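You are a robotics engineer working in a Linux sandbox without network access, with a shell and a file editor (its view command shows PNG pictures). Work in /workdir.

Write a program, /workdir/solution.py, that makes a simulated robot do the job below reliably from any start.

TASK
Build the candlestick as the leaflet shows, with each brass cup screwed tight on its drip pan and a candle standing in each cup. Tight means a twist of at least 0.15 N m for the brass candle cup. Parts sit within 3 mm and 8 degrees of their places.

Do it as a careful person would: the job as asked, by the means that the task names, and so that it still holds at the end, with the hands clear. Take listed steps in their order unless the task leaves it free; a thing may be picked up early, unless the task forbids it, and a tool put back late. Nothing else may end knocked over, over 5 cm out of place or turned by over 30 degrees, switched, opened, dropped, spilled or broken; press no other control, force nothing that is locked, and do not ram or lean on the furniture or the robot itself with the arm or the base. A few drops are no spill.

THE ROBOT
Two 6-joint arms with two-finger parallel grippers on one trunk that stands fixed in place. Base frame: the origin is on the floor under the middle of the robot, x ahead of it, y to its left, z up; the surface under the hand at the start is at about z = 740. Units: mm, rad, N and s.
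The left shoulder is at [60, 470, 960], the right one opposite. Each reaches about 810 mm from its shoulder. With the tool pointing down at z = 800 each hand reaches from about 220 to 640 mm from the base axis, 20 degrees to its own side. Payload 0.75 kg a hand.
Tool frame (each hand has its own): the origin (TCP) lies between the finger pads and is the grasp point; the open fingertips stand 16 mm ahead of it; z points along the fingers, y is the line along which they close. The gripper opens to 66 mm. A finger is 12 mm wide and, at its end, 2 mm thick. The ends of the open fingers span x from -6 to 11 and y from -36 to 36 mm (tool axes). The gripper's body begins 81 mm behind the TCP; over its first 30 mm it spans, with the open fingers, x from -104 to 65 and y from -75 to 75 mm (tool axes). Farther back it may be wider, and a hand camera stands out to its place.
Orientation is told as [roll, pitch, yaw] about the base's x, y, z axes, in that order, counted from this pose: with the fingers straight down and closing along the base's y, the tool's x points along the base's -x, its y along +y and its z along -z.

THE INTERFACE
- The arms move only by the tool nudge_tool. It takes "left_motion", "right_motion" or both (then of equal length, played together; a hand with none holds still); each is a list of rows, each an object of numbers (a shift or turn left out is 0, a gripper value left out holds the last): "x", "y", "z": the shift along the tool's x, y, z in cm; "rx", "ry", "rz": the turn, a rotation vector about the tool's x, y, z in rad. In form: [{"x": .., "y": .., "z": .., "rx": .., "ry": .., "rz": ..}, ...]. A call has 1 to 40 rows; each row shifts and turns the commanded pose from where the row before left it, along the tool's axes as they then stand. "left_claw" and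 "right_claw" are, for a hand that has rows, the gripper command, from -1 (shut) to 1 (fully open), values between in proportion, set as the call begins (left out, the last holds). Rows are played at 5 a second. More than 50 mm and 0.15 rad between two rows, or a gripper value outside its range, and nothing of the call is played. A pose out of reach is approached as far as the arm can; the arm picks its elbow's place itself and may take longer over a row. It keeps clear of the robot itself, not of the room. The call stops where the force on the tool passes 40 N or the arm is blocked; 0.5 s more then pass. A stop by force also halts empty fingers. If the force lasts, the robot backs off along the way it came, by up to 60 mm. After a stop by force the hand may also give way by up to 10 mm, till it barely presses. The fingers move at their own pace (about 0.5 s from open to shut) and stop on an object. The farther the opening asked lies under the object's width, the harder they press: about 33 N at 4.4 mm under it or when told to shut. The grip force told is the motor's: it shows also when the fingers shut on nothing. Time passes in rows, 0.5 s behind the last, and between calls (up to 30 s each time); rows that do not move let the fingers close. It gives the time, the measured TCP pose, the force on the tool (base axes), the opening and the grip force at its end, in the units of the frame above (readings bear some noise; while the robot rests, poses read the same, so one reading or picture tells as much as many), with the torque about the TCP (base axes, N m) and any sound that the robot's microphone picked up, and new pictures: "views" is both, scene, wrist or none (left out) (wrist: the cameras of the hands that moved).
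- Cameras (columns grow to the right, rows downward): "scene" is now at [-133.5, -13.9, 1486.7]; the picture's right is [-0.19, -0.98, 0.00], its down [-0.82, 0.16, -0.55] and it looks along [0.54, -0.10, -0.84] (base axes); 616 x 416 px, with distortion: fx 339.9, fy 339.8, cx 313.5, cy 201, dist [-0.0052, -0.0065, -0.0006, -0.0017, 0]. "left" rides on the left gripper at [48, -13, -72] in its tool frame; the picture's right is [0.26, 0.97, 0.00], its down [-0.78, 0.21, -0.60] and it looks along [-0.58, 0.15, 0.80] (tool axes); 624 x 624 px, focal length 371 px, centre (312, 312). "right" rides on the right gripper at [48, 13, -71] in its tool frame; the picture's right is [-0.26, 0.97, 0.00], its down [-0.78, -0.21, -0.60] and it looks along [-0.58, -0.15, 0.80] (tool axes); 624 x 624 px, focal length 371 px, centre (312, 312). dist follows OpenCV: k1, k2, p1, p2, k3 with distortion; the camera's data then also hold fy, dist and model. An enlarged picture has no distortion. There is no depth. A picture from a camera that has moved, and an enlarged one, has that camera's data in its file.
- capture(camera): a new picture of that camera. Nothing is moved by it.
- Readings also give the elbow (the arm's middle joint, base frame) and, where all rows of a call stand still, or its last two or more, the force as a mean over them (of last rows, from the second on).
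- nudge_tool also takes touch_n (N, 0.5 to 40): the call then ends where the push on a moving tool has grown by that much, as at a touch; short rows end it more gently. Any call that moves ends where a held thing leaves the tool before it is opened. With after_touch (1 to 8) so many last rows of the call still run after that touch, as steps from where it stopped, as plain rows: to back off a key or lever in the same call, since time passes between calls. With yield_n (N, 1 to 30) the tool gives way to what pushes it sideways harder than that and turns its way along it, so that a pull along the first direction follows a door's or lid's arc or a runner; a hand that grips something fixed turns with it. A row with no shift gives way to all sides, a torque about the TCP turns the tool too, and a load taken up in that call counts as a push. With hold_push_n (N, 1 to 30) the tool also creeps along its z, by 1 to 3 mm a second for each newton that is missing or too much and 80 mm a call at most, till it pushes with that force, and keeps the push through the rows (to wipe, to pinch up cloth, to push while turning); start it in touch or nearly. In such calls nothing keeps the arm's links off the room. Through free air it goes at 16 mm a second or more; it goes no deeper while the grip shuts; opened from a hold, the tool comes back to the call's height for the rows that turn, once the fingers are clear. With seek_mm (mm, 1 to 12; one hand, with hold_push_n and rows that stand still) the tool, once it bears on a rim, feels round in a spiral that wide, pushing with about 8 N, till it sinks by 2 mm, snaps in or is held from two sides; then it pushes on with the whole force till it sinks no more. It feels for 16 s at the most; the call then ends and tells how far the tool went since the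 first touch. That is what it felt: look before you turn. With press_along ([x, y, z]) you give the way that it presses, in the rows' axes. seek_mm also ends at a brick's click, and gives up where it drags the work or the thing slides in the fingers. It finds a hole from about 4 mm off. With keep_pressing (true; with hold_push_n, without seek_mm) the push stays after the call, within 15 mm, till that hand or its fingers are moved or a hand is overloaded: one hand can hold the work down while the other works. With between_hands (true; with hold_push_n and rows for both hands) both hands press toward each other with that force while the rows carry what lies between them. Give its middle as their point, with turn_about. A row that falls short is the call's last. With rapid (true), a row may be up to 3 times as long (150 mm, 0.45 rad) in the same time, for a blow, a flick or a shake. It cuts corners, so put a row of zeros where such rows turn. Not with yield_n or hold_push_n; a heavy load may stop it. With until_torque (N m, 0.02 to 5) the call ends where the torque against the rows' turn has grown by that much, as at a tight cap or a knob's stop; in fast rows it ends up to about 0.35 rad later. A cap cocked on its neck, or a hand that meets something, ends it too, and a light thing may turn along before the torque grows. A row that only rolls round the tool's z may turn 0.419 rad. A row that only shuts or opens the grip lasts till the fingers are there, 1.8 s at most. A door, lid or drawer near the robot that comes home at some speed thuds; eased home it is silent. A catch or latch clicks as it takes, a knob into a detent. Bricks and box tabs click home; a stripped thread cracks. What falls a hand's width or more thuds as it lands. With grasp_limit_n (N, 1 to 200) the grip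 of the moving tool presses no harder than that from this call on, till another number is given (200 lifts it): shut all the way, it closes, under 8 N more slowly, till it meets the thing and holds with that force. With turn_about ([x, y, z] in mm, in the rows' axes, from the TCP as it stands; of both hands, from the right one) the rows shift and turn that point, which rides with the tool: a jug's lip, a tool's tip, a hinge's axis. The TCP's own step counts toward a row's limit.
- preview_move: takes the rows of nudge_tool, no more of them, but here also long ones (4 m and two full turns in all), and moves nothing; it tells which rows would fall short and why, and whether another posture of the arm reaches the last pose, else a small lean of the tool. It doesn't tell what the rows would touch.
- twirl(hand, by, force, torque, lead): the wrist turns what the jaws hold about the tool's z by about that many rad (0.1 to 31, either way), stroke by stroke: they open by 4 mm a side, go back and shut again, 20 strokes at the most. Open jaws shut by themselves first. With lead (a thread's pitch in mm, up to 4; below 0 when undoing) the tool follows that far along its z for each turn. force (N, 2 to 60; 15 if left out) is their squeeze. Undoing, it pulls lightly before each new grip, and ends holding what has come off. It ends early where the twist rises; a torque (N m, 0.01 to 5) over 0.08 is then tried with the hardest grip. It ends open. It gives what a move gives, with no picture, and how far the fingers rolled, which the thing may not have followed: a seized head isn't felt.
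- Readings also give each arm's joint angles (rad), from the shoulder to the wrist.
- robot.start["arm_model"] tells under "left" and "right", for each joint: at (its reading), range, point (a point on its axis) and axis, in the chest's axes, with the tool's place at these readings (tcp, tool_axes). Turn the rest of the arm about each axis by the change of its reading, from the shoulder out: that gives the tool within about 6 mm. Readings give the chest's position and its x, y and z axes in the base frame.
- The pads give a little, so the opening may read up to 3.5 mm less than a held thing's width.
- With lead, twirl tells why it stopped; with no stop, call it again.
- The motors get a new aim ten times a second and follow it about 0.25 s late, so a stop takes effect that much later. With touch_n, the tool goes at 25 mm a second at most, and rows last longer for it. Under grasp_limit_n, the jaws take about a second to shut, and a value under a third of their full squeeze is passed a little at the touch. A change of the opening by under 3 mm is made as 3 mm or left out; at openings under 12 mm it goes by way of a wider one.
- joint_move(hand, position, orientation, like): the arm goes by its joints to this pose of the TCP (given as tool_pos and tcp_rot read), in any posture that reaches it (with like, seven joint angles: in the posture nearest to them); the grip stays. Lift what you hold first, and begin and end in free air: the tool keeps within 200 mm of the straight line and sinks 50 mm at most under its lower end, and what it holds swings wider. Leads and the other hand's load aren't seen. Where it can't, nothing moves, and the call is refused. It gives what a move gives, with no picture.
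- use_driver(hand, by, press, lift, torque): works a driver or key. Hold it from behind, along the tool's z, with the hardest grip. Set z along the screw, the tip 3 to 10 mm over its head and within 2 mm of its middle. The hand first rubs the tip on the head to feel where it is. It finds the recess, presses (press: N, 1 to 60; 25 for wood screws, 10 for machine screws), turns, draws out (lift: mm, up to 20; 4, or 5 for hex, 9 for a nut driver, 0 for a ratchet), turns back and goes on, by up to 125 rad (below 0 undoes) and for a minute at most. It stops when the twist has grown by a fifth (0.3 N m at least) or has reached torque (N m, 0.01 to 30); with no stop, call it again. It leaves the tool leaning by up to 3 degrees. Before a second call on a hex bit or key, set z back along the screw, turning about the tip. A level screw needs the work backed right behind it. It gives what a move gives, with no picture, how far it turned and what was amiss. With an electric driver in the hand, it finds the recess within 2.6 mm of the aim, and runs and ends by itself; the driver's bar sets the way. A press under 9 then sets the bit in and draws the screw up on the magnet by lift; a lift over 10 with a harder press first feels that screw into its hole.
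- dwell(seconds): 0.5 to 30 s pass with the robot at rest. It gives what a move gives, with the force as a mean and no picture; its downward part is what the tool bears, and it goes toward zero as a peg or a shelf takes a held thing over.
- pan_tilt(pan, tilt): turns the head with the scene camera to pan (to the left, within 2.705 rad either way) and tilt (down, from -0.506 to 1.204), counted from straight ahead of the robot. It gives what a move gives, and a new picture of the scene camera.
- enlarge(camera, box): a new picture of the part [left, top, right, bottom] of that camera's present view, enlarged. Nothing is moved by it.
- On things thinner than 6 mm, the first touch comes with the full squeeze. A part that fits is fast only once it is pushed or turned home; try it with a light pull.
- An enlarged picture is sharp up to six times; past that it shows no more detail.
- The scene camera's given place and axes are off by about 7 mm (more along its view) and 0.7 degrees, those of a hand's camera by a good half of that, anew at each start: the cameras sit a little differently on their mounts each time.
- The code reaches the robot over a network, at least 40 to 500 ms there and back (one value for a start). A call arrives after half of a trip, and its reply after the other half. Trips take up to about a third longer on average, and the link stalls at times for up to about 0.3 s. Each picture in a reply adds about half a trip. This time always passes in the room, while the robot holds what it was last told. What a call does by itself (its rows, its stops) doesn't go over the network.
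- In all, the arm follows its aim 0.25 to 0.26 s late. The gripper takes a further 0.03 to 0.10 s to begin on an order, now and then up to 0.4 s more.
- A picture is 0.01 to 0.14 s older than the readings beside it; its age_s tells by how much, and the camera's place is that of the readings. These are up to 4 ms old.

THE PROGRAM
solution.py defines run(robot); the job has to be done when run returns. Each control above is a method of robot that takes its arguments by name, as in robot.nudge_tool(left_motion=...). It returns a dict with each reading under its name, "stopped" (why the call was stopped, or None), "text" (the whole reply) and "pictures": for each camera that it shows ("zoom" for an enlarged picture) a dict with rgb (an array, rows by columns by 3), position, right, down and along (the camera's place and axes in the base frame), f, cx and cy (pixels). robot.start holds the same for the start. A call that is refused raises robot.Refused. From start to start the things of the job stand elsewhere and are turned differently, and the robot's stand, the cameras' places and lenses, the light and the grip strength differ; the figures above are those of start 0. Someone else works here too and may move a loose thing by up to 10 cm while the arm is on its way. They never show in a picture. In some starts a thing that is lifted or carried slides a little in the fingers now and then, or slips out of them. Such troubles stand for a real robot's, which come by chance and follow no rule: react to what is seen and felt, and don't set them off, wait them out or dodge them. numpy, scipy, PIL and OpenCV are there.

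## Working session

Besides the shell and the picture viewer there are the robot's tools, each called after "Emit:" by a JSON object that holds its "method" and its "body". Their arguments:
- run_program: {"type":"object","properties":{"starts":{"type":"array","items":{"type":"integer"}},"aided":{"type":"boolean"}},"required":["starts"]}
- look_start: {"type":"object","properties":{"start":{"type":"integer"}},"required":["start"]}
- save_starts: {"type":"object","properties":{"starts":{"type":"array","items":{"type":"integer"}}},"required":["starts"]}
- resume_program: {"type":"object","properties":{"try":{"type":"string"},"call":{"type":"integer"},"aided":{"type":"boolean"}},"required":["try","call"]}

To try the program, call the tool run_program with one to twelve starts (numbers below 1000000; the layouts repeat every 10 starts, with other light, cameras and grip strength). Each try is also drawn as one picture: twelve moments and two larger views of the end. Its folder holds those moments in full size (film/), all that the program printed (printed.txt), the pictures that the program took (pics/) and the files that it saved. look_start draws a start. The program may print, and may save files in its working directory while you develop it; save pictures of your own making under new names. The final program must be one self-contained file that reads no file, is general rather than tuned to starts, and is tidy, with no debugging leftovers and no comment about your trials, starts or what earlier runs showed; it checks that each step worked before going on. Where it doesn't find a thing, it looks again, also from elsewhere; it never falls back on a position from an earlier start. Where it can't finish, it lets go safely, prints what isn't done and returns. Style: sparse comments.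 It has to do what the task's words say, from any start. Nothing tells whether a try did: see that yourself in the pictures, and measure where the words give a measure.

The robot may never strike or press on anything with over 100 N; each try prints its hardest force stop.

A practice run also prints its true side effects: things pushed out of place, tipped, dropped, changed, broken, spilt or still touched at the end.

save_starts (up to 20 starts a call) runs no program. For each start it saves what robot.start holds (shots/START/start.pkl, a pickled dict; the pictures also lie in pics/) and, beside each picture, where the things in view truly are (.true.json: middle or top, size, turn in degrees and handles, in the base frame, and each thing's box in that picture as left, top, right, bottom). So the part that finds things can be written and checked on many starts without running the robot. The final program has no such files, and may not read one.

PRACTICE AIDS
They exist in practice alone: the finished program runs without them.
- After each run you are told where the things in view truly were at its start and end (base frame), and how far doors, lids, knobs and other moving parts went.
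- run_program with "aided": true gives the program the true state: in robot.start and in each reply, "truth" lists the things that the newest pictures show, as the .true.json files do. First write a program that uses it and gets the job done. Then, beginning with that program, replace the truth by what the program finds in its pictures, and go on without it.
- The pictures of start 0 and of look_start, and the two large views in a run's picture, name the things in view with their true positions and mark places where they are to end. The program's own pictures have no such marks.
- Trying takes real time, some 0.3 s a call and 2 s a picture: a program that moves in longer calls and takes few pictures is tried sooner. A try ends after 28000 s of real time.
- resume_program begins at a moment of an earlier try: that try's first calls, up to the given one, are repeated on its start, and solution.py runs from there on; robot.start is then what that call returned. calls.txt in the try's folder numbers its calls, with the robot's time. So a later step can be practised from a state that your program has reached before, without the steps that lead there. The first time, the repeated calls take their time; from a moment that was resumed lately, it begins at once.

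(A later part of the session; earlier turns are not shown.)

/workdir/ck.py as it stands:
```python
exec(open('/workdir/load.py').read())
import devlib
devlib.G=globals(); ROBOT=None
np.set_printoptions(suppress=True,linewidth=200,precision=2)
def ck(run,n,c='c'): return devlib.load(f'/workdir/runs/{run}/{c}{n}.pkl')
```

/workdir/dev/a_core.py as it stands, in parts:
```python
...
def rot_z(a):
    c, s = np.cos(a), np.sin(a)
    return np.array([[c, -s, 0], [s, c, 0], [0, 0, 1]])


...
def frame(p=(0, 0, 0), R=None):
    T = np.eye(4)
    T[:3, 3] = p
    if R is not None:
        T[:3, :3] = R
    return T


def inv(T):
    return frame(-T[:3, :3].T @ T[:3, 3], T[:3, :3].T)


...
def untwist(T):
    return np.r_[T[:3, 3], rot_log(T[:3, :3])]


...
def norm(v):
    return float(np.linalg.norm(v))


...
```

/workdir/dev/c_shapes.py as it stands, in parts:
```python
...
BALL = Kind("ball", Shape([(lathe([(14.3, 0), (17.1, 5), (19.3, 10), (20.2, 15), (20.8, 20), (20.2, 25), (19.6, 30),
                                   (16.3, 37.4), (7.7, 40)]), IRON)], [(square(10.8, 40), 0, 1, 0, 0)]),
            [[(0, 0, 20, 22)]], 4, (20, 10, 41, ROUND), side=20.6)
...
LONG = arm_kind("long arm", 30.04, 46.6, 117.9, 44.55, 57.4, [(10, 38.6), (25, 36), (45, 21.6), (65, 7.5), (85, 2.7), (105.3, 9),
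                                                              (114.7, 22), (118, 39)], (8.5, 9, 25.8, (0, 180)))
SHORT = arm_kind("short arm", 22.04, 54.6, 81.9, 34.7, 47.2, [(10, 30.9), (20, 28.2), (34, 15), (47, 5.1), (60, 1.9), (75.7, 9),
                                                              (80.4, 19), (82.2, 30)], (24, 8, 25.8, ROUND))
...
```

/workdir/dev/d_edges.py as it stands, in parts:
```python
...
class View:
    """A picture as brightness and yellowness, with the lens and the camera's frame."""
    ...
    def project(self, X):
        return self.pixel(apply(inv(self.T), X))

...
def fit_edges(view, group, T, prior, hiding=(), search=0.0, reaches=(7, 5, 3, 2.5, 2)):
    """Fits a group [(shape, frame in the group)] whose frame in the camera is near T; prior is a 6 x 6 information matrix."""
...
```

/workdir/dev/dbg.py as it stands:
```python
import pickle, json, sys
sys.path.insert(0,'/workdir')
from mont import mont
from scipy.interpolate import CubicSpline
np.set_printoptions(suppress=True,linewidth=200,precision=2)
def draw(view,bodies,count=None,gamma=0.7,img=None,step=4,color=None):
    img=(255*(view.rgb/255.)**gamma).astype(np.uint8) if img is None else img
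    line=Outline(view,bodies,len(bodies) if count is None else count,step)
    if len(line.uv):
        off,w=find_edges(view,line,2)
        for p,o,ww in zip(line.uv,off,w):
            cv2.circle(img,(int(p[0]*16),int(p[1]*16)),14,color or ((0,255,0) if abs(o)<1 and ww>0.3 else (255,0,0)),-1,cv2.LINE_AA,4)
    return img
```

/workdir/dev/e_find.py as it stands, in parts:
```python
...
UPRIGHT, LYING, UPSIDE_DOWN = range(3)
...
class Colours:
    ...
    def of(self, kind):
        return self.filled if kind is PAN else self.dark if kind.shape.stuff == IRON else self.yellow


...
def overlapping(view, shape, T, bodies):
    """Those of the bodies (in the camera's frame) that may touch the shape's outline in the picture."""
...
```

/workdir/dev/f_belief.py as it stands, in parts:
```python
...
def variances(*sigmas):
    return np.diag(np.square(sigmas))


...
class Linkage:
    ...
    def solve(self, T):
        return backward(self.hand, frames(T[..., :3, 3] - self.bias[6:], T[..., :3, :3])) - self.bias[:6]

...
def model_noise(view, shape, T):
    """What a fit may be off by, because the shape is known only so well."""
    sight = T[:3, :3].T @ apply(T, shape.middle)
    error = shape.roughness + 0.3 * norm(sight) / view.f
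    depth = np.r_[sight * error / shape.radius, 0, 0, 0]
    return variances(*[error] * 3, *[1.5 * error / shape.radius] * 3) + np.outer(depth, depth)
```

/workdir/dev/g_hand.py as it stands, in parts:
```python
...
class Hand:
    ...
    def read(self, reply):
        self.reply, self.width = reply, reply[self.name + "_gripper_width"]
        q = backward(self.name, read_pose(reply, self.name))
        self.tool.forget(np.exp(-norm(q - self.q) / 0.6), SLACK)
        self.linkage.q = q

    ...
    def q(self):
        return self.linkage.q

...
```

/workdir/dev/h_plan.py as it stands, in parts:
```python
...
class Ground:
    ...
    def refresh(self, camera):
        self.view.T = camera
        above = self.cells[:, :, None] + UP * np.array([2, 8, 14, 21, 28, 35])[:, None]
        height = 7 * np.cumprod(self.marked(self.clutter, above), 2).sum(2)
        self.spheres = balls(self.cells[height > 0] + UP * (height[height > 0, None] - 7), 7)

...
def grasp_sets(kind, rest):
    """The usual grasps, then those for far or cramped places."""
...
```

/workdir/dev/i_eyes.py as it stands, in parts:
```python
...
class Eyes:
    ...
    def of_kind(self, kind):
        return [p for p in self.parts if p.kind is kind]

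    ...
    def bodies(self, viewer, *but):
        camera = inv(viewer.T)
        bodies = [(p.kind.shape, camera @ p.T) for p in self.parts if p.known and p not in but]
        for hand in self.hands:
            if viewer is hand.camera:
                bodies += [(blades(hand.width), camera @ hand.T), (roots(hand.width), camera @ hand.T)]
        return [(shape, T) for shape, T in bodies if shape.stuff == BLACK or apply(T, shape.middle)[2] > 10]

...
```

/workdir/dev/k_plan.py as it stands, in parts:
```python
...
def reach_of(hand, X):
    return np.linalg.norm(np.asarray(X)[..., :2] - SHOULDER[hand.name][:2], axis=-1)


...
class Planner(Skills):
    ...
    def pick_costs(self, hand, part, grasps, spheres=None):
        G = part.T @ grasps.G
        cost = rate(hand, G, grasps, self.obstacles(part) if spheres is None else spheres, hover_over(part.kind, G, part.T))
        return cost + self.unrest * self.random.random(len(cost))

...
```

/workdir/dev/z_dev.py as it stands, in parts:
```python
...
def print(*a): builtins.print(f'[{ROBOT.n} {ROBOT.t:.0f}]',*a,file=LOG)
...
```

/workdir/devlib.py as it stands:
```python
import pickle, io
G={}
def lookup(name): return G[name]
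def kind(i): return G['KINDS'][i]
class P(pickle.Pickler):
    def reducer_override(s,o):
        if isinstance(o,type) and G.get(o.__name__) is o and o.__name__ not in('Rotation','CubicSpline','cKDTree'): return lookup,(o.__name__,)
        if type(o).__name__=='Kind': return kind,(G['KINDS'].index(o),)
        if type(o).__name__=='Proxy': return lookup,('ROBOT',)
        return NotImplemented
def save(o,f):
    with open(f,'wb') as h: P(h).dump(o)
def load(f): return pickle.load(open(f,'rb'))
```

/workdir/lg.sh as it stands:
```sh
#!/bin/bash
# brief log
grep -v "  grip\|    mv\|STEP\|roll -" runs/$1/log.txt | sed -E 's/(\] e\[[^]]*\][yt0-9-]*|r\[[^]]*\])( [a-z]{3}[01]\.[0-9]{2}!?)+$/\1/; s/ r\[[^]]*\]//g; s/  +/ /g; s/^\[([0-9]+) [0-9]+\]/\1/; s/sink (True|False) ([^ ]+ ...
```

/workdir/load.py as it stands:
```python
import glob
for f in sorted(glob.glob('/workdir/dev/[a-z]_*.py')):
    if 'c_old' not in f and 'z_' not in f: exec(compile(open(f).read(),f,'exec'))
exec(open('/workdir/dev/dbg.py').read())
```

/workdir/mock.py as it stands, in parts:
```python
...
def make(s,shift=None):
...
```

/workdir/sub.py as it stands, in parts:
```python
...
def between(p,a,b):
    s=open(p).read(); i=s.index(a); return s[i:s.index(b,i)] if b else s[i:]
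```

```bash
cd /workdir; sed -i "s/extra=\[l for l in r\['text'\].split('\\\\n') if not l.startswith(('left','right','chest','head','time_s'))\]/extra=[l for l in r['text'].split('\\\\n') if not l.startswith(('left','right','chest','head','time_s','stops so far'))]/" dev/z_dev.py; grep -n "extra=" dev/z_dev.py; sed -i 's/grep -v "  grip/grep -v "stops so far: [0-9]*, the hardest at [0-9]* N$\\|  grip/' lg.sh; ./lg.sh 021_start8 200 | awk '$1>=38 && $1<=104'; ./lg.sh 021_start8 150 | grep "PICK\|DOWN\|rehearse" | awk '$1>=160' | head -34; rm -f m.png; cd runs/021_start8; python3 ../../mont.py 3 0.7 o47.jpg o52.jpg o86.jpg o93.jpg o94.jpg o96.jpg; ls o*.jpg | sort -V | head -30 | tr '\n' ' '; cat ../../mont.py
```

```text
17:            extra=[l for l in r['text'].split('\n') if not l.startswith(('left','right','chest','head','time_s','stops so far'))]
38 look l lon0.93/172 d[-0.1 -0.1 0.2] e[ 2.3 1.4 -0.5]y0
38 PICK left pan rest 0 [412. 30.3 745.4] open 66 tilt 0 q [-0.9 -0.4 0.7 -0. 1.2 0.7]
39 look l pan0.71/190 d[-0.3 -0.2 0.1] e[2. 1.2 0.4]
44 sink True -0.3,1.2,9.0 .. -1.3,0.8,-1.1 0.2,-0.7,-1.1 Fz 1.9
46 DOWN [559. 326. 740.] rest 0
47 look l pan0.83/205 d[-0.3 -0.3 0.4] e[1.5 0.8 0.3]t1
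50 sink False 1.8,-1.1,12.0 3.8,-1.1,12.2 4.7,-1.3,11.4 Fz 10.1
52 look l pan0.36!/99 d[0. 0. 0.] e[ 1.8 1.7 -5.6]t16
52 Trying again: the pan did not stay where it was put.
52 RECOVER left None
59 adopt: unknown []
59 PICK right cup rest 1 [ 327.9 -282.9 753.3] open 43.5 tilt 0 q [ 0.6 -1. 2. 0.1 0.5 2.4]
60 look r cup0.99/75 d[-0.5 -0.4 0.1]
66 sink True 0.4,0.3,9.8 .. -1.8,-0.7,-2.4 -0.4,-0.0,-2.4 Fz 3.2
68 DOWN [ 415. -412.8 753.3] rest 1
69 look r cup0.98/49 d[0.1 1.8 0.9]
74 sink True 1.1,-0.4,10.9 .. 1.8,-0.4,1.1 2.3,-0.6,0.7 Fz 9.1
76 look r cup1.00/74 d[1.3 0.3 0.2]
76 PICK right cup rest 1 [ 365.2 -135. 753.3] open 43.5 tilt 0 q [ 0.8 -0.7 1.4 0.1 0.8 1.1]
77 look r cup0.83/62 d[ 0.2 -0.1 0.2] e[2.2 0.9 0.3]
83 sink True 0.3,-0.0,8.6 .. -0.6,-2.1,-2.9 0.1,0.3,-3.1 Fz 2.9
85 DOWN [ 307. -141.2 753.3] rest 1
86 look r cup0.98/48 d[-0.1 -0.9 0.4] e[1.8 0.7 0.2]
92 sink False 0.5,0.6,9.2 .. 1.6,1.9,1.5 2.0,2.4,1.4 Fz 10.1
93 TEXT nudge_tool stops so far: 1, the hardest at 40 N | stopped in row 1 (right hand): the force on the tool passed its limit at 40 N (the readings are from after the stop); the commanded pose is no
94 look r cup0.66/49 d[-4.8 -3.4 -0. ] e[ 3.9 2.4 -0.7]t76
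94 PICK left cup rest 1 [ 305.9 -123.6 753.3] open 43.5 tilt 46 q [-1.1 -0.4 1.1 -1.2 0.4 1.6]
96 look l cup0.42!/65 d[-0.4 -0.5 -0.1] e[ 3.9 2.4 -0.7]t76
96 Trying again: the cup is not where it was.
96 RECOVER left None
103 adopt: unknown []
103 PICK left cup rest 1 [ 305.7 -123.5 753.3] open 43.5 tilt 40 q [-1. -0.4 1. -0.9 0.5 -1.8]
104 look l cup0.59/44 d[2.3 0.7 0.2] e[ 3.7 3. -0.6]t76
160 DOWN [ 325. -214. 740.] rest 0
169 PICK right cup rest 1 [ 620.6 -144.4 753.3] open 46.4 tilt 30 q [ 0.6 -0.4 0.9 -0.2 0.6 -2.6]
184 DOWN [ 325. -141.2 753.3] rest 1
192 PICK right cup rest 1 [ 328.2 -120.5 753.3] open 43.5 tilt 46 q [ 1.1 -0.2 0.7 -0.3 1.8 2.7]
200 DOWN [ 379. -178. 740.] rest 0
207 PICK right cup rest 1 [ 627. -245.1 753.3] open 35.5 tilt 12 q [ 0.4 -0.2 0.4 -0.1 1.2 1.1]
217 DOWN [ 307. -141.2 753.3] rest 1
224 PICK right cup rest 1 [ 308.8 -123.4 753.3] open 43.5 tilt 46 q [ 1.1 -0.3 0.8 -0.3 1.8 2.7]
230 DOWN [ 379. -376. 740.] rest 0
238 PICK right foot rest 0 [489. -86. 818.9] open 35.6 tilt 36 q [ 0.9 -0.6 1.2 -0.7 0.7 1.5]
249 rehearse [342.6 -24.8] -34 inf cpu 40
249 PICK right foot rest 0 [342.4 -24.8 818.7] open 35.6 tilt 36 q [ 0.8 -0.5 1. 0.7 1.3 -2. ]
259 rehearse [342.9 -24.8] -30 inf cpu 40
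259 PICK right foot rest 0 [342.8 -24.8 818.7] open 35.6 tilt 36 q [ 0.8 -0.5 0.9 0.7 1.3 -2. ]
269 rehearse [343.5 -25.3] -31 inf cpu 41
269 PICK right foot rest 0 [343.6 -25.4 818.7] open 35.6 tilt 36 q [ 0.8 -0.5 1. 0.7 1.3 -2. ]
280 rehearse [343.8 -25.2] -30 inf cpu 42
280 PICK right foot rest 0 [343.9 -25.4 818.7] open 35.6 tilt 36 q [ 0.8 -0.5 0.9 0.7 1.3 -2. ]
289 rehearse [343.8 -25.2] -31 inf cpu 42
289 PICK right foot rest 0 [343.8 -25.3 818.7] open 35.6 tilt 36 q [ 0.8 -0.5 1. 0.7 1.3 -2. ]
299 rehearse [343.5 -25.4] -31 inf cpu 43
299 PICK right foot rest 0 [343.6 -25.5 818.7] open 35.6 tilt 36 q [ 0.8 -0.5 1. 0.7 1.3 -2. ]
308 rehearse [343.7 -25.3] -30 inf cpu 43
308 PICK right foot rest 0 [343.7 -25.4 818.7] open 35.6 tilt 36 q [ 0.8 -0.5 0.9 0.7 1.3 -2. ]
317 rehearse [343.6 -25.3] -31 inf cpu 44
317 PICK right foot rest 0 [343.6 -25.5 818.7] open 35.6 tilt 36 q [ 0.8 -0.5 1. 0.7 1.3 -2. ]
328 rehearse [343.8 -25.2] -31 inf cpu 45
328 PICK right foot rest 0 [343.9 -25.4 818.7] open 35.6 tilt 36 q [ 0.8 -0.5 0.9 0.7 1.3 -2. ]
338 rehearse [343.8 -25. ] -31 inf cpu 45
338 PICK right foot rest 0 [343.8 -25.1 818.7] open 35.6 tilt 36 q [ 0.8 -0.5 0.9 0.7 1.3 -2. ]
347 rehearse [343.7 -25.1] -30 inf cpu 46
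347 PICK right foot rest 0 [343.7 -25.3 818.7] open 35.6 tilt 36 q [ 0.8 -0.5 0.9 0.7 1.3 -2. ]
360 rehearse [343.9 -25.1] -31 inf cpu 46
360 PICK right foot rest 0 [343.9 -25.2 818.8] open 35.6 tilt 36 q [ 0.8 -0.5 0.9 0.7 1.3 -2. ]
o10.jpg o11.jpg o12.jpg o14.jpg o15.jpg o16.jpg o18.jpg o29.jpg o38.jpg o39.jpg o47.jpg o52.jpg o60.jpg o69.jpg o76.jpg o77.jpg o86.jpg o94.jpg o96.jpg o104.jpg o113.jpg o120.jpg o122.jpg o130.jpg o137.jpg o138.jpg o146.jpg o154.jpg o155.jpg o161.jpg import sys
from PIL import Image, ImageDraw
def mont(files,out='m.png',cols=3,scale=1.0,label=True):
    ims=[Image.open(f).convert('RGB') if isinstance(f,str) else Image.fromarray(f) for f in files]
    ims=[m.resize((int(m.width*scale),int(m.height*scale)),Image.LANCZOS) for m in ims]
    w=max(m.width for m in ims);h=max(m.height for m in ims)
    W=Image.new('RGB',(w*min(cols,len(ims)),h*((len(ims)+cols-1)//cols)))
    for i,m in enumerate(ims):
        if label and isinstance(files[i],str): ImageDraw.Draw(m).text((3,3),files[i].split('/')[-1],fill=(0,255,255))
        W.paste(m,((i%cols)*w,(i//cols)*h))
    W.save(out)
if __name__=='__main__':
    mont(sys.argv[3:],cols=int(sys.argv[1]),scale=float(sys.argv[2]))Traceback (most recent call last):
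  File "/workdir/runs/021_start8/../../mont.py", line 13, in <module>
    mont(sys.argv[3:],cols=int(sys.argv[1]),scale=float(sys.argv[2]))
    ~~~~^^^^^^^^^^^^^^^^^^^^^^^^^^^^^^^^^^^^^^^^^^^^^^^^^^^^^^^^^^^^^
  File "/workdir/runs/021_start8/../../mont.py", line 4, in mont
    ims=[Image.open(f).convert('RGB') if isinstance(f,str) else Image.fromarray(f) for f in files]
         ~~~~~~~~~~^^^
    fp = builtins.open(filename, "rb")
FileNotFoundError: [Errno 2] No such file or directory: 'o93.jpg'
```

```bash
cd /workdir/runs/021_start8; python3 ../../mont.py 3 0.75 o47.jpg o52.jpg o69.jpg o86.jpg o94.jpg o96.jpg; mv m.png /workdir/m.png; cd /workdir; cat > gv2.py <<'E'
import sys,pickle
exec(open('ck.py').read())
run,n=sys.argv[1],int(sys.argv[2]); job=ck(run,n)
import glob
f=sorted(glob.glob(f'runs/{run}/s*.pkl'),key=lambda f:int(f.split('/s')[-1][:-4]))[0]
rgb,fo,c,T=pickle.load(open(f,'rb')); v=View(rgb,fo,*c,job.scene.T); img=rgb.copy()
job.ground.refresh(job.scene.T)
for s in job.ground.spheres:
    u=v.project(s[:3]); cv2.circle(img,(int(u[0]),int(u[1])),2,(255,0,0),-1)
for X in eval(sys.argv[3]):
    u=v.project(np.array([*X,740.])); cv2.drawMarker(img,(int(u[0]),int(u[1])),(0,255,0),0,14,2)
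cv2.imwrite('m2.png',img[...,::-1]); print(img.shape)
E
python3 gv2.py 021_start8 16 "[(559,326),(307,-141),(415,-413)]"
```

```text
(650, 1651, 3)
```

View /workdir/m.png

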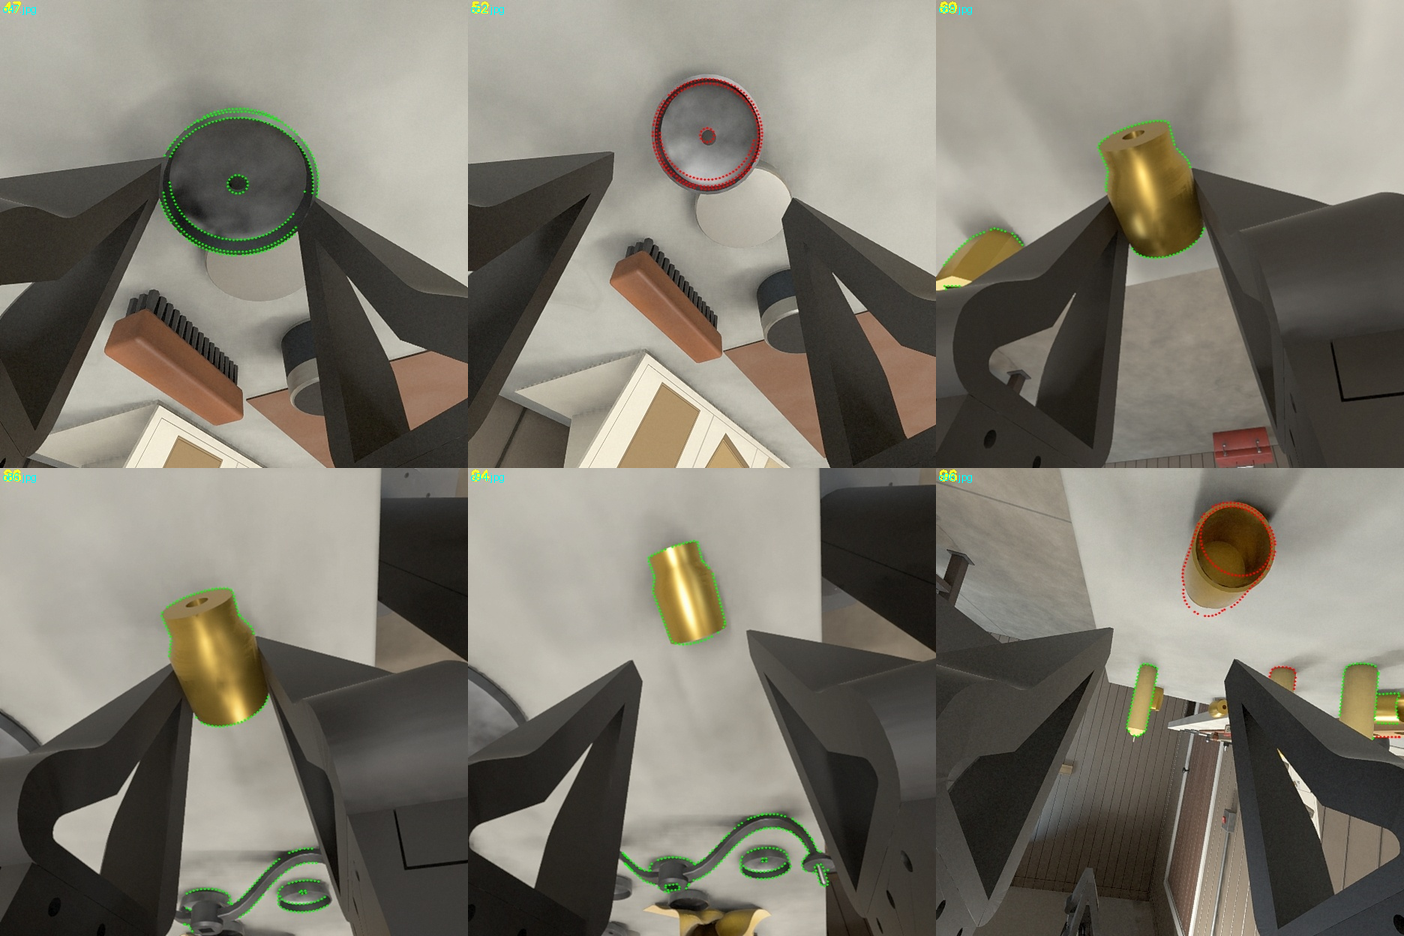

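View /workdir/m2.png

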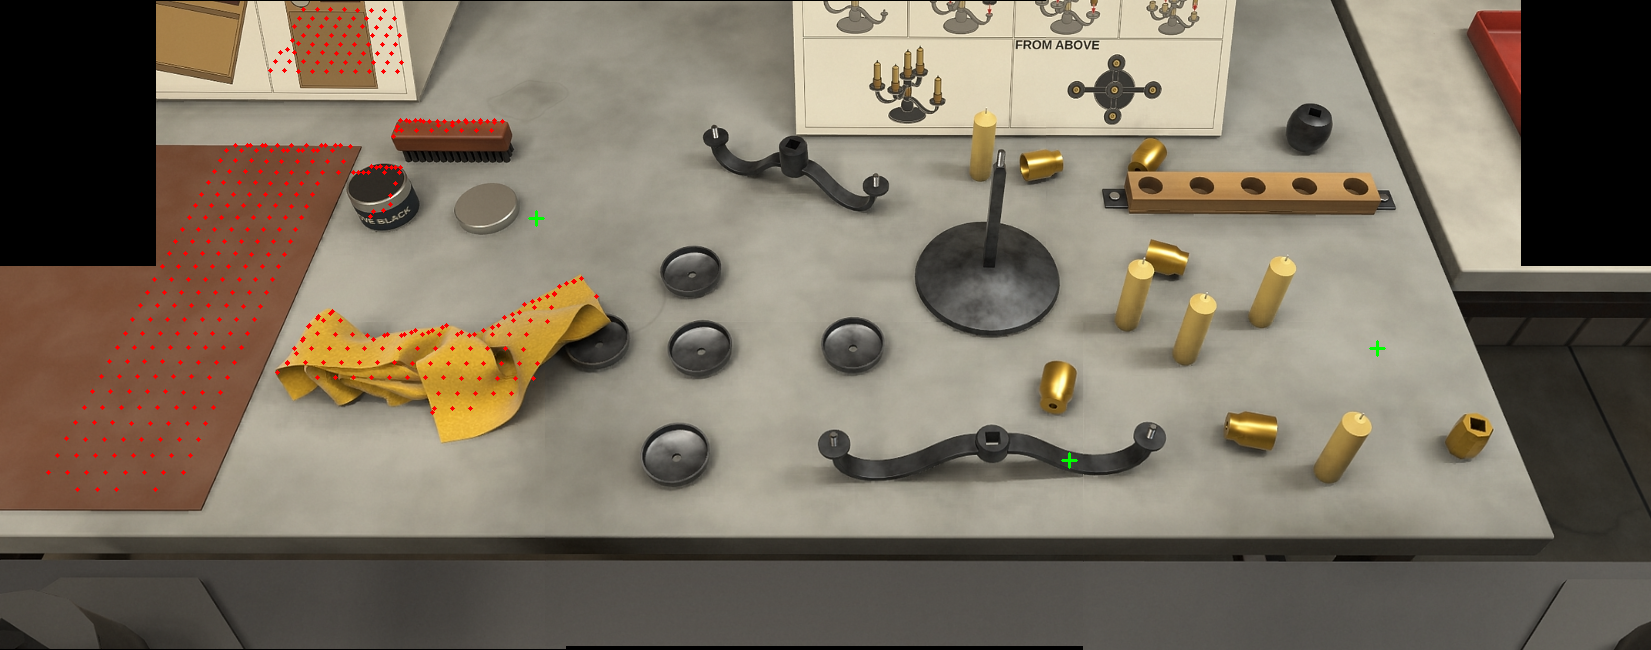

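```bash
cd /workdir; cat mock.py gv.py load.py; cat reh.py why.py | head -60
```

```text
exec(open('/workdir/load.py').read())
import time, traceback, os
class R: pass
def follow(self,path,pace=1.0,opening=None,look=False,free=True):
    self.robot.t+=len(self.timed(path,pace))*0.2+1.1; self.linkage.q=np.array(path[-1])
    self.robot.worst=min(self.robot.worst,leeway(np.array(path)).min())
    if opening is not None: self.width=opening
Hand.follow=follow
def grip(self,opening,look=False):
    self.width=opening or self.robot.want; self.robot.t+=1.5; return self.width
Hand.grip=grip
def step(self,dq,look=False): self.linkage.q=self.q+dq; self.robot.t+=1.3
Hand.step=step
def sink(self,point,target,*a,**k): self.linkage.q=self.solve(shifted(self.T,target-apply(self.T,point))); self.robot.t+=4; return True
Hand.sink=sink
def topview(job,text=''):
    img=np.full((330,570,3),255,np.uint8); P=lambda s:(int((620-s[1])/2),int((830-s[0])/2))
    for s in job.ground.spheres: cv2.circle(img,P(s),int(s[3]/2),(200,)*3 if s[3]<20 else (255,200,200),-1)
    if job.site is not None:
        for s in job.planned_spheres(job.site,CANDLE): cv2.circle(img,P(s),int(s[3]/2),(200,255,200),-1)
    for p in job.parts:
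        if p.known:
            for s in p.spheres: cv2.circle(img,P(s),max(1,int(s[3]/2)),{LEAFLET:(255,200,200),RACK:(90,140,190),CANDLE:(0,200,255),CUP:(0,90,200) if rest_of(p.T) else (200,0,200),SPACER:(0,140,140)}.get(p.kind,(60,60,60)),-1)
    cv2.putText(img,text,(3,15),0,.5,(0,0,0)); return img
class Mock(Job):
    def look(self,hand,*s):
        f=R(); f.believed=True; f.points=99; self.fits={p:f for p in self.parts}; return True
    def pick(self,hand,part,grasp):
        self.robot.want=grasp.width; G=part.T@grasp.G; self.note=f"{hand.name[0]}:{part.kind.name[:3]}{'~' if rest_of(part.T) else ''}{'!' if grasp.opening<grasp.width+13 else ''}({np.degrees(np.arccos(np.clip(-G[2,2],-1,1))):.0f}"
        return super().pick(hand,part,grasp)
    def rehearse(self,*a,**k):
        t=time.process_time(); c=super().rehearse(*a,**k); self.reh.append(f"{c:.0f}/{time.process_time()-t:.0f}s"); return c
    def let_go(self,hand,opening=None):
        self.log.append(self.note+f">{np.degrees(np.arccos(np.clip(-hand.T[2,2],-1,1))):.0f})"); return super().let_go(hand,opening)
    def screw_on(self,hand,slot,spin): self.robot.t+=90; self.fit_on(hand,slot,spin)
    def settle(self,*a): self.log[-1]+='*'; super().settle(*a)
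    def search(self): raise Trouble('search')
    def survey(self): pass
def make(s,shift=None):
    r=R(); r.start=pickle.load(open(f'/workdir/shots/{s}/start.pkl','rb')); r.t=0; r.worst=9
    job=Mock(r); job.log=[]; job.reh=[]
    d=pickle.load(open(f'/workdir/runs/006_start{s}/survey.pkl','rb')); v=View.stitched(d['tiles'][1:],1100)
    det=pickle.load(open(f'/tmp/det{s}.pkl','rb')); tf=[t for t in d['truth'] if 'foot' in t['name']][0]['centre']
    off=(np.array(tf)-[T for n,T in det if n=='foot'][0][:3,3])*(1,1,0)+(0 if shift is None else shift); v.T=shifted(v.T,off)
    job.scene=Node(job.belief,None,v.T,np.eye(6))
    for n,T in det: next(p for p in job.parts if p.kind.name==n and not p.known).lay(shifted(T,off),1,.01)
    job.wide=View.of(d['tiles'][0]); job.belief.P[job.scene.at,job.scene.at]=np.eye(6)*1e-8; job.map_ground(v,Colours(v))
    for h in job.hands: h.linkage.q=h.solve(job.parking(h)); job.parked.add(h.name)
    return job
if __name__=='__main__':
    ims=[]
    for a in sys.argv[1:]:
        s=int(a); rng=np.random.default_rng(s); job=make(s%10,None if s<10 else rng.normal(0,10,3)*(1,1,0)); t0=time.time(); mid=None
        if s>=10:
            for h in job.hands: h.linkage.bias=rng.normal(0,1,9)*[.018,.004,.006,.05,.025,.045,4,4,2]
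        try:
            job.choose_site(); first=topview(job,a)
            for i in range(70):
                if not job.step(): break
                if mid is None and job.slots[0].done: mid=topview(job)
            res='OK' if i<69 else 'LOOP'
        except Trouble as e: res='FAIL '+str(e); first=first if job.site is not None else topview(job,a)
        print(s,res,len(job.log),'site',job.site[:2,3].round() if job.site is not None else None,f'cpu {time.time()-t0:.0f} sim {job.robot.t:.0f} lee {job.robot.worst:.2f}',' '.join(job.reh),flush=True)
        if os.environ.get('V') or res!='OK': print('   ',' '.join(job.log))
        ims.append(np.hstack([first,topview(job) if mid is None else mid,topview(job)]))
    cv2.imwrite(os.environ.get('O','m.png'),np.vstack(ims[:5]))
exec(open('/workdir/mock.py').read().split('if __na'+'me')[0])
ims=[]
for s in map(int,sys.argv[1:]):
    job=make(s); d=pickle.load(open(f'/workdir/runs/006_start{s}/survey.pkl','rb')); v=View.stitched(d['tiles'][1:],1100); g=job.ground
    im=v.rgb.copy(); im[g.clutter>0]=im[g.clutter>0]*.6+(100,0,0); im[g.top==0]//=2
    L=job.parts[-1]; cv2.polylines(im,[cv2.convexHull(g.view.project(apply(L.T,L.kind.shape.V)).astype(np.int32))],True,(0,255,0),2)
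    print(s,L.T[:3,3].round(),(L.T-leaflet_in(job.wide))[:3,3].round(1))
    im=cv2.resize(im,(760,380),interpolation=cv2.INTER_AREA); cv2.putText(im,str(s),(5,20),0,.7,(255,255,0),2); ims.append(im)
cv2.imwrite('m.png',np.vstack([np.hstack(ims[i:i+2]) for i in range(0,len(ims),2)])[...,::-1])
import glob
for f in sorted(glob.glob('/workdir/dev/[a-z]_*.py')):
    if 'c_old' not in f and 'z_' not in f: exec(compile(open(f).read(),f,'exec'))
exec(open('/workdir/dev/dbg.py').read())
exec(open('/workdir/mock.py').read().split('if __na'+'me')[0])
s=int(sys.argv[1]); job=make(s%10); ims=[]
plan=Planner.plan
def lp(self):
    m=plan(self); self.last=topview(self) if not m or len(L)>44 else None
    if self.last is not None: IM[:]=[self.last]
    L.append(f"{m.hand.name[0]}:{m.part.kind.name[:3]}{'~' if rest_of(m.part.T) else ''}{'*' if m.slot else ''}" if m else 'STUCK'); return m
Planner.plan=lp; IM=[None]
sites=[x for x in job.sites()[:24] if job.drags(x,job.obstacles(job.foot,*job.loose()))]
for k in map(int,sys.argv[2:]):
    L=[]; IM[0]=None; c=job.rehearse(sites[k]); print(k,sites[k][:2,3],round(c,0),' '.join(L))
    if IM[0] is not None: ims.append(IM[0])
ims=[topview(job)]+ims; ims+=[ims[0]*0]*(-len(ims)%3)
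cv2.imwrite('m.png',np.vstack([np.hstack(ims[i:i+3]) for i in range(0,len(ims),3)]))
exec(open('/workdir/mock.py').read().split('if __na'+'me')[0])
def why(job,part):
    print(part.kind.name,part.middle.round(),'rest',rest_of(part.T),'yaw',round(np.degrees(heading(part.T[:3,2] if rest_of(part.T) else part.T[:3,0]))))
    gr=job.grasps[part.kind,rest_of(part.T)]; G=part.T@gr.G; hv=hover_over(part.kind,G,part.T)
    for h in job.hands:
        out=[]
        for nm,S in(('free',np.array([[0,0,0,1.]])),('ground',job.ground.spheres),('all',job.obstacles(part))):
            c=rate(h,G,gr.opening,S,hv); out.append(f"{nm} {np.isfinite(c).sum()} {sorted(set(gr.table[np.isfinite(c),1].astype(int).tolist()))}")
        print('  ',h.name,round(float(reach_of(h,part.middle))),' | '.join(out))
if __name__=='__main__':
  for a in sys.argv[1:]:
    job=make(int(a)); print('== layout',a)
    for p in job.parts[1:]:
        ok=[np.isfinite(job.pick_costs(h,p)[1]).sum() for h in job.hands]
        if sum(ok)<3: why(job,p)
```

```bash
cd /workdir; ls /tmp/det*.pkl | wc -l; mkdir -p det && cp /tmp/det*.pkl det/; sed -i "s#/tmp/det{s}#/workdir/det/det{s}#" mock.py; cat > ms.py <<'E'
exec(open('/workdir/mock.py').read().split('if __na'+'me')[0])
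def strain(q,m):
    s=q[...,1]+q[...,2]; out=np.cos(s)*np.cos(q[...,4])-np.sin(s)*np.sin(q[...,4])*np.cos(q[...,3])
    return (0.601+0.306*m)*np.cos(q[...,1])+(0.353+0.3*m)*np.cos(s)+(0.058+0.205*m)*out
for s in range(10):
    job=make(s); out=[]
    for kind in (BALL,LONG,SHORT):
        p=job.of_kind(kind)[0]; r=[]
        for h in job.hands:
            for gs in grasp_sets(kind,UPRIGHT)[:1]:
                c=job.pick_costs(h,p,gs,job.ground.spheres); ok=np.isfinite(c)
                if ok.any():
                    M=strain(h.solve(p.T@gs.G),0.29); r.append(f"{h.name[0]} r{reach_of(h,p.middle):.0f} {M[ok].min():.3f}/{M[c.argmin()]:.3f}")
        out.append(f"{kind.name[:4]} "+', '.join(r))
    print(s,' | '.join(out))
E
python3 ms.py
cat > by.py <<'E'
exec(open('ck.py').read())
ims=[]
for n in (153,162,267):
    job,hand,sought=ck('021_start6',n,'k'); part=sought[0]; view=View.of(hand.reply['pictures'][hand.name]); view.T=hand.camera.T
    T,_,S=job.belief.between(hand.camera,part); shape=part.kind.shape; hiding=overlapping(view,shape,T,job.bodies(hand.camera,part))
    print(n,part.kind.name,part.turn_known,part.parent is None,view.f/norm(T[:3,3]),np.sqrt(np.diag(S)))
    noise=model_noise(view,shape,T); ex=variances(0,0,0,0,0,0.2)
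    for a in np.radians(range(-45,46,15)):
        f=fit_edges(view,[(shape,np.eye(4))],T@frame(R=rot_z(a)),np.linalg.inv(S+ex+noise),hiding,0,(6,4,3,2))
        print('  ',round(np.degrees(a)),round(np.degrees(untwist(inv(T)@f.T)[5])),f.count,f.points,round(f.share,2))
    u=view.project(part.middle).astype(int); im=view.rgb[max(u[1]-100,0):u[1]+100,u[0]-100:u[0]+100]; ims.append(cv2.resize((255*(im/255.)**.6).astype(np.uint8),(450,450)))
cv2.imwrite('m.png',np.hstack(ims)[...,::-1])
E
python3 by.py
```

```text
10
0 ball r r616 0.967/1.099 | long l r566 0.896/1.056, r r483 0.756/0.899 | shor l r456 0.682/0.838, r r671 1.058/1.129
1 ball l r670 1.052/1.125, r r637 0.997/1.104 | long l r475 0.832/0.877, r r663 1.059/1.147 | shor l r679 1.070/1.146
2 ball l r628 0.991/1.081, r r604 0.939/1.080 | long l r609 1.001/1.093, r r476 0.732/0.885 | shor l r636 0.997/1.094
3 ball r r706 1.115/1.160 | long l r603 1.047/1.097, r r525 0.849/0.979 | shor l r634 0.985/1.093
4 ball l r593 0.922/1.060, r r543 0.845/1.007 | long l r555 0.878/1.035, r r510 0.807/0.949 | shor l r646 1.001/1.111
5 ball r r524 0.808/0.971 | long l r491 0.767/0.913, r r574 0.917/1.062 | shor l r555 0.856/1.026
6 ball l r644 1.005/1.110, r r507 0.780/0.939 | long l r425 0.677/0.787, r r683 1.109/1.130 | shor l r578 0.883/1.028
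7 ball r r567 0.880/1.052 | long l r465 0.730/0.863, r r602 0.961/1.071 | shor l r709 1.123/1.138
8 ball r r604 0.947/1.078 | long l r598 0.950/1.063, r r458 0.720/0.850 | shor l r662 1.031/1.141
9 ball r r628 0.988/1.080 | long l r653 1.046/1.125, r r388 0.600/0.717 | shor l r668 1.049/1.121
153 ball True True 2.5929304585839876 [0.46 0.46 0.37 0.   0.   0.02]
   -45 -29 112 117 0.96
   -30 -29 114 120 0.95
   -15 -29 111 118 0.94
   0 -5 88 119 0.74
   15 15 86 116 0.74
   30 27 82 114 0.72
   45 61 111 116 0.96
162 ball True False 3.568977684531004 [0.78 0.78 1.06 0.03 0.03 0.03]
   -45 -29 94 94 1.0
   -30 -29 90 90 1.0
   -15 -28 95 95 1.0
   0 -4 66 91 0.73
   15 15 68 93 0.73
   30 30 70 93 0.75
   45 61 92 93 0.99
267 ball True False 3.5833465280273313 [0.33 0.34 0.47 0.01 0.01 0.02]
   -45 -28 82 91 0.9
   -30 -25 90 92 0.98
   -15 -25 90 92 0.98
   0 -5 62 89 0.7
   15 14 66 91 0.73
   30 34 62 90 0.69
   45 57 71 91 0.78
```

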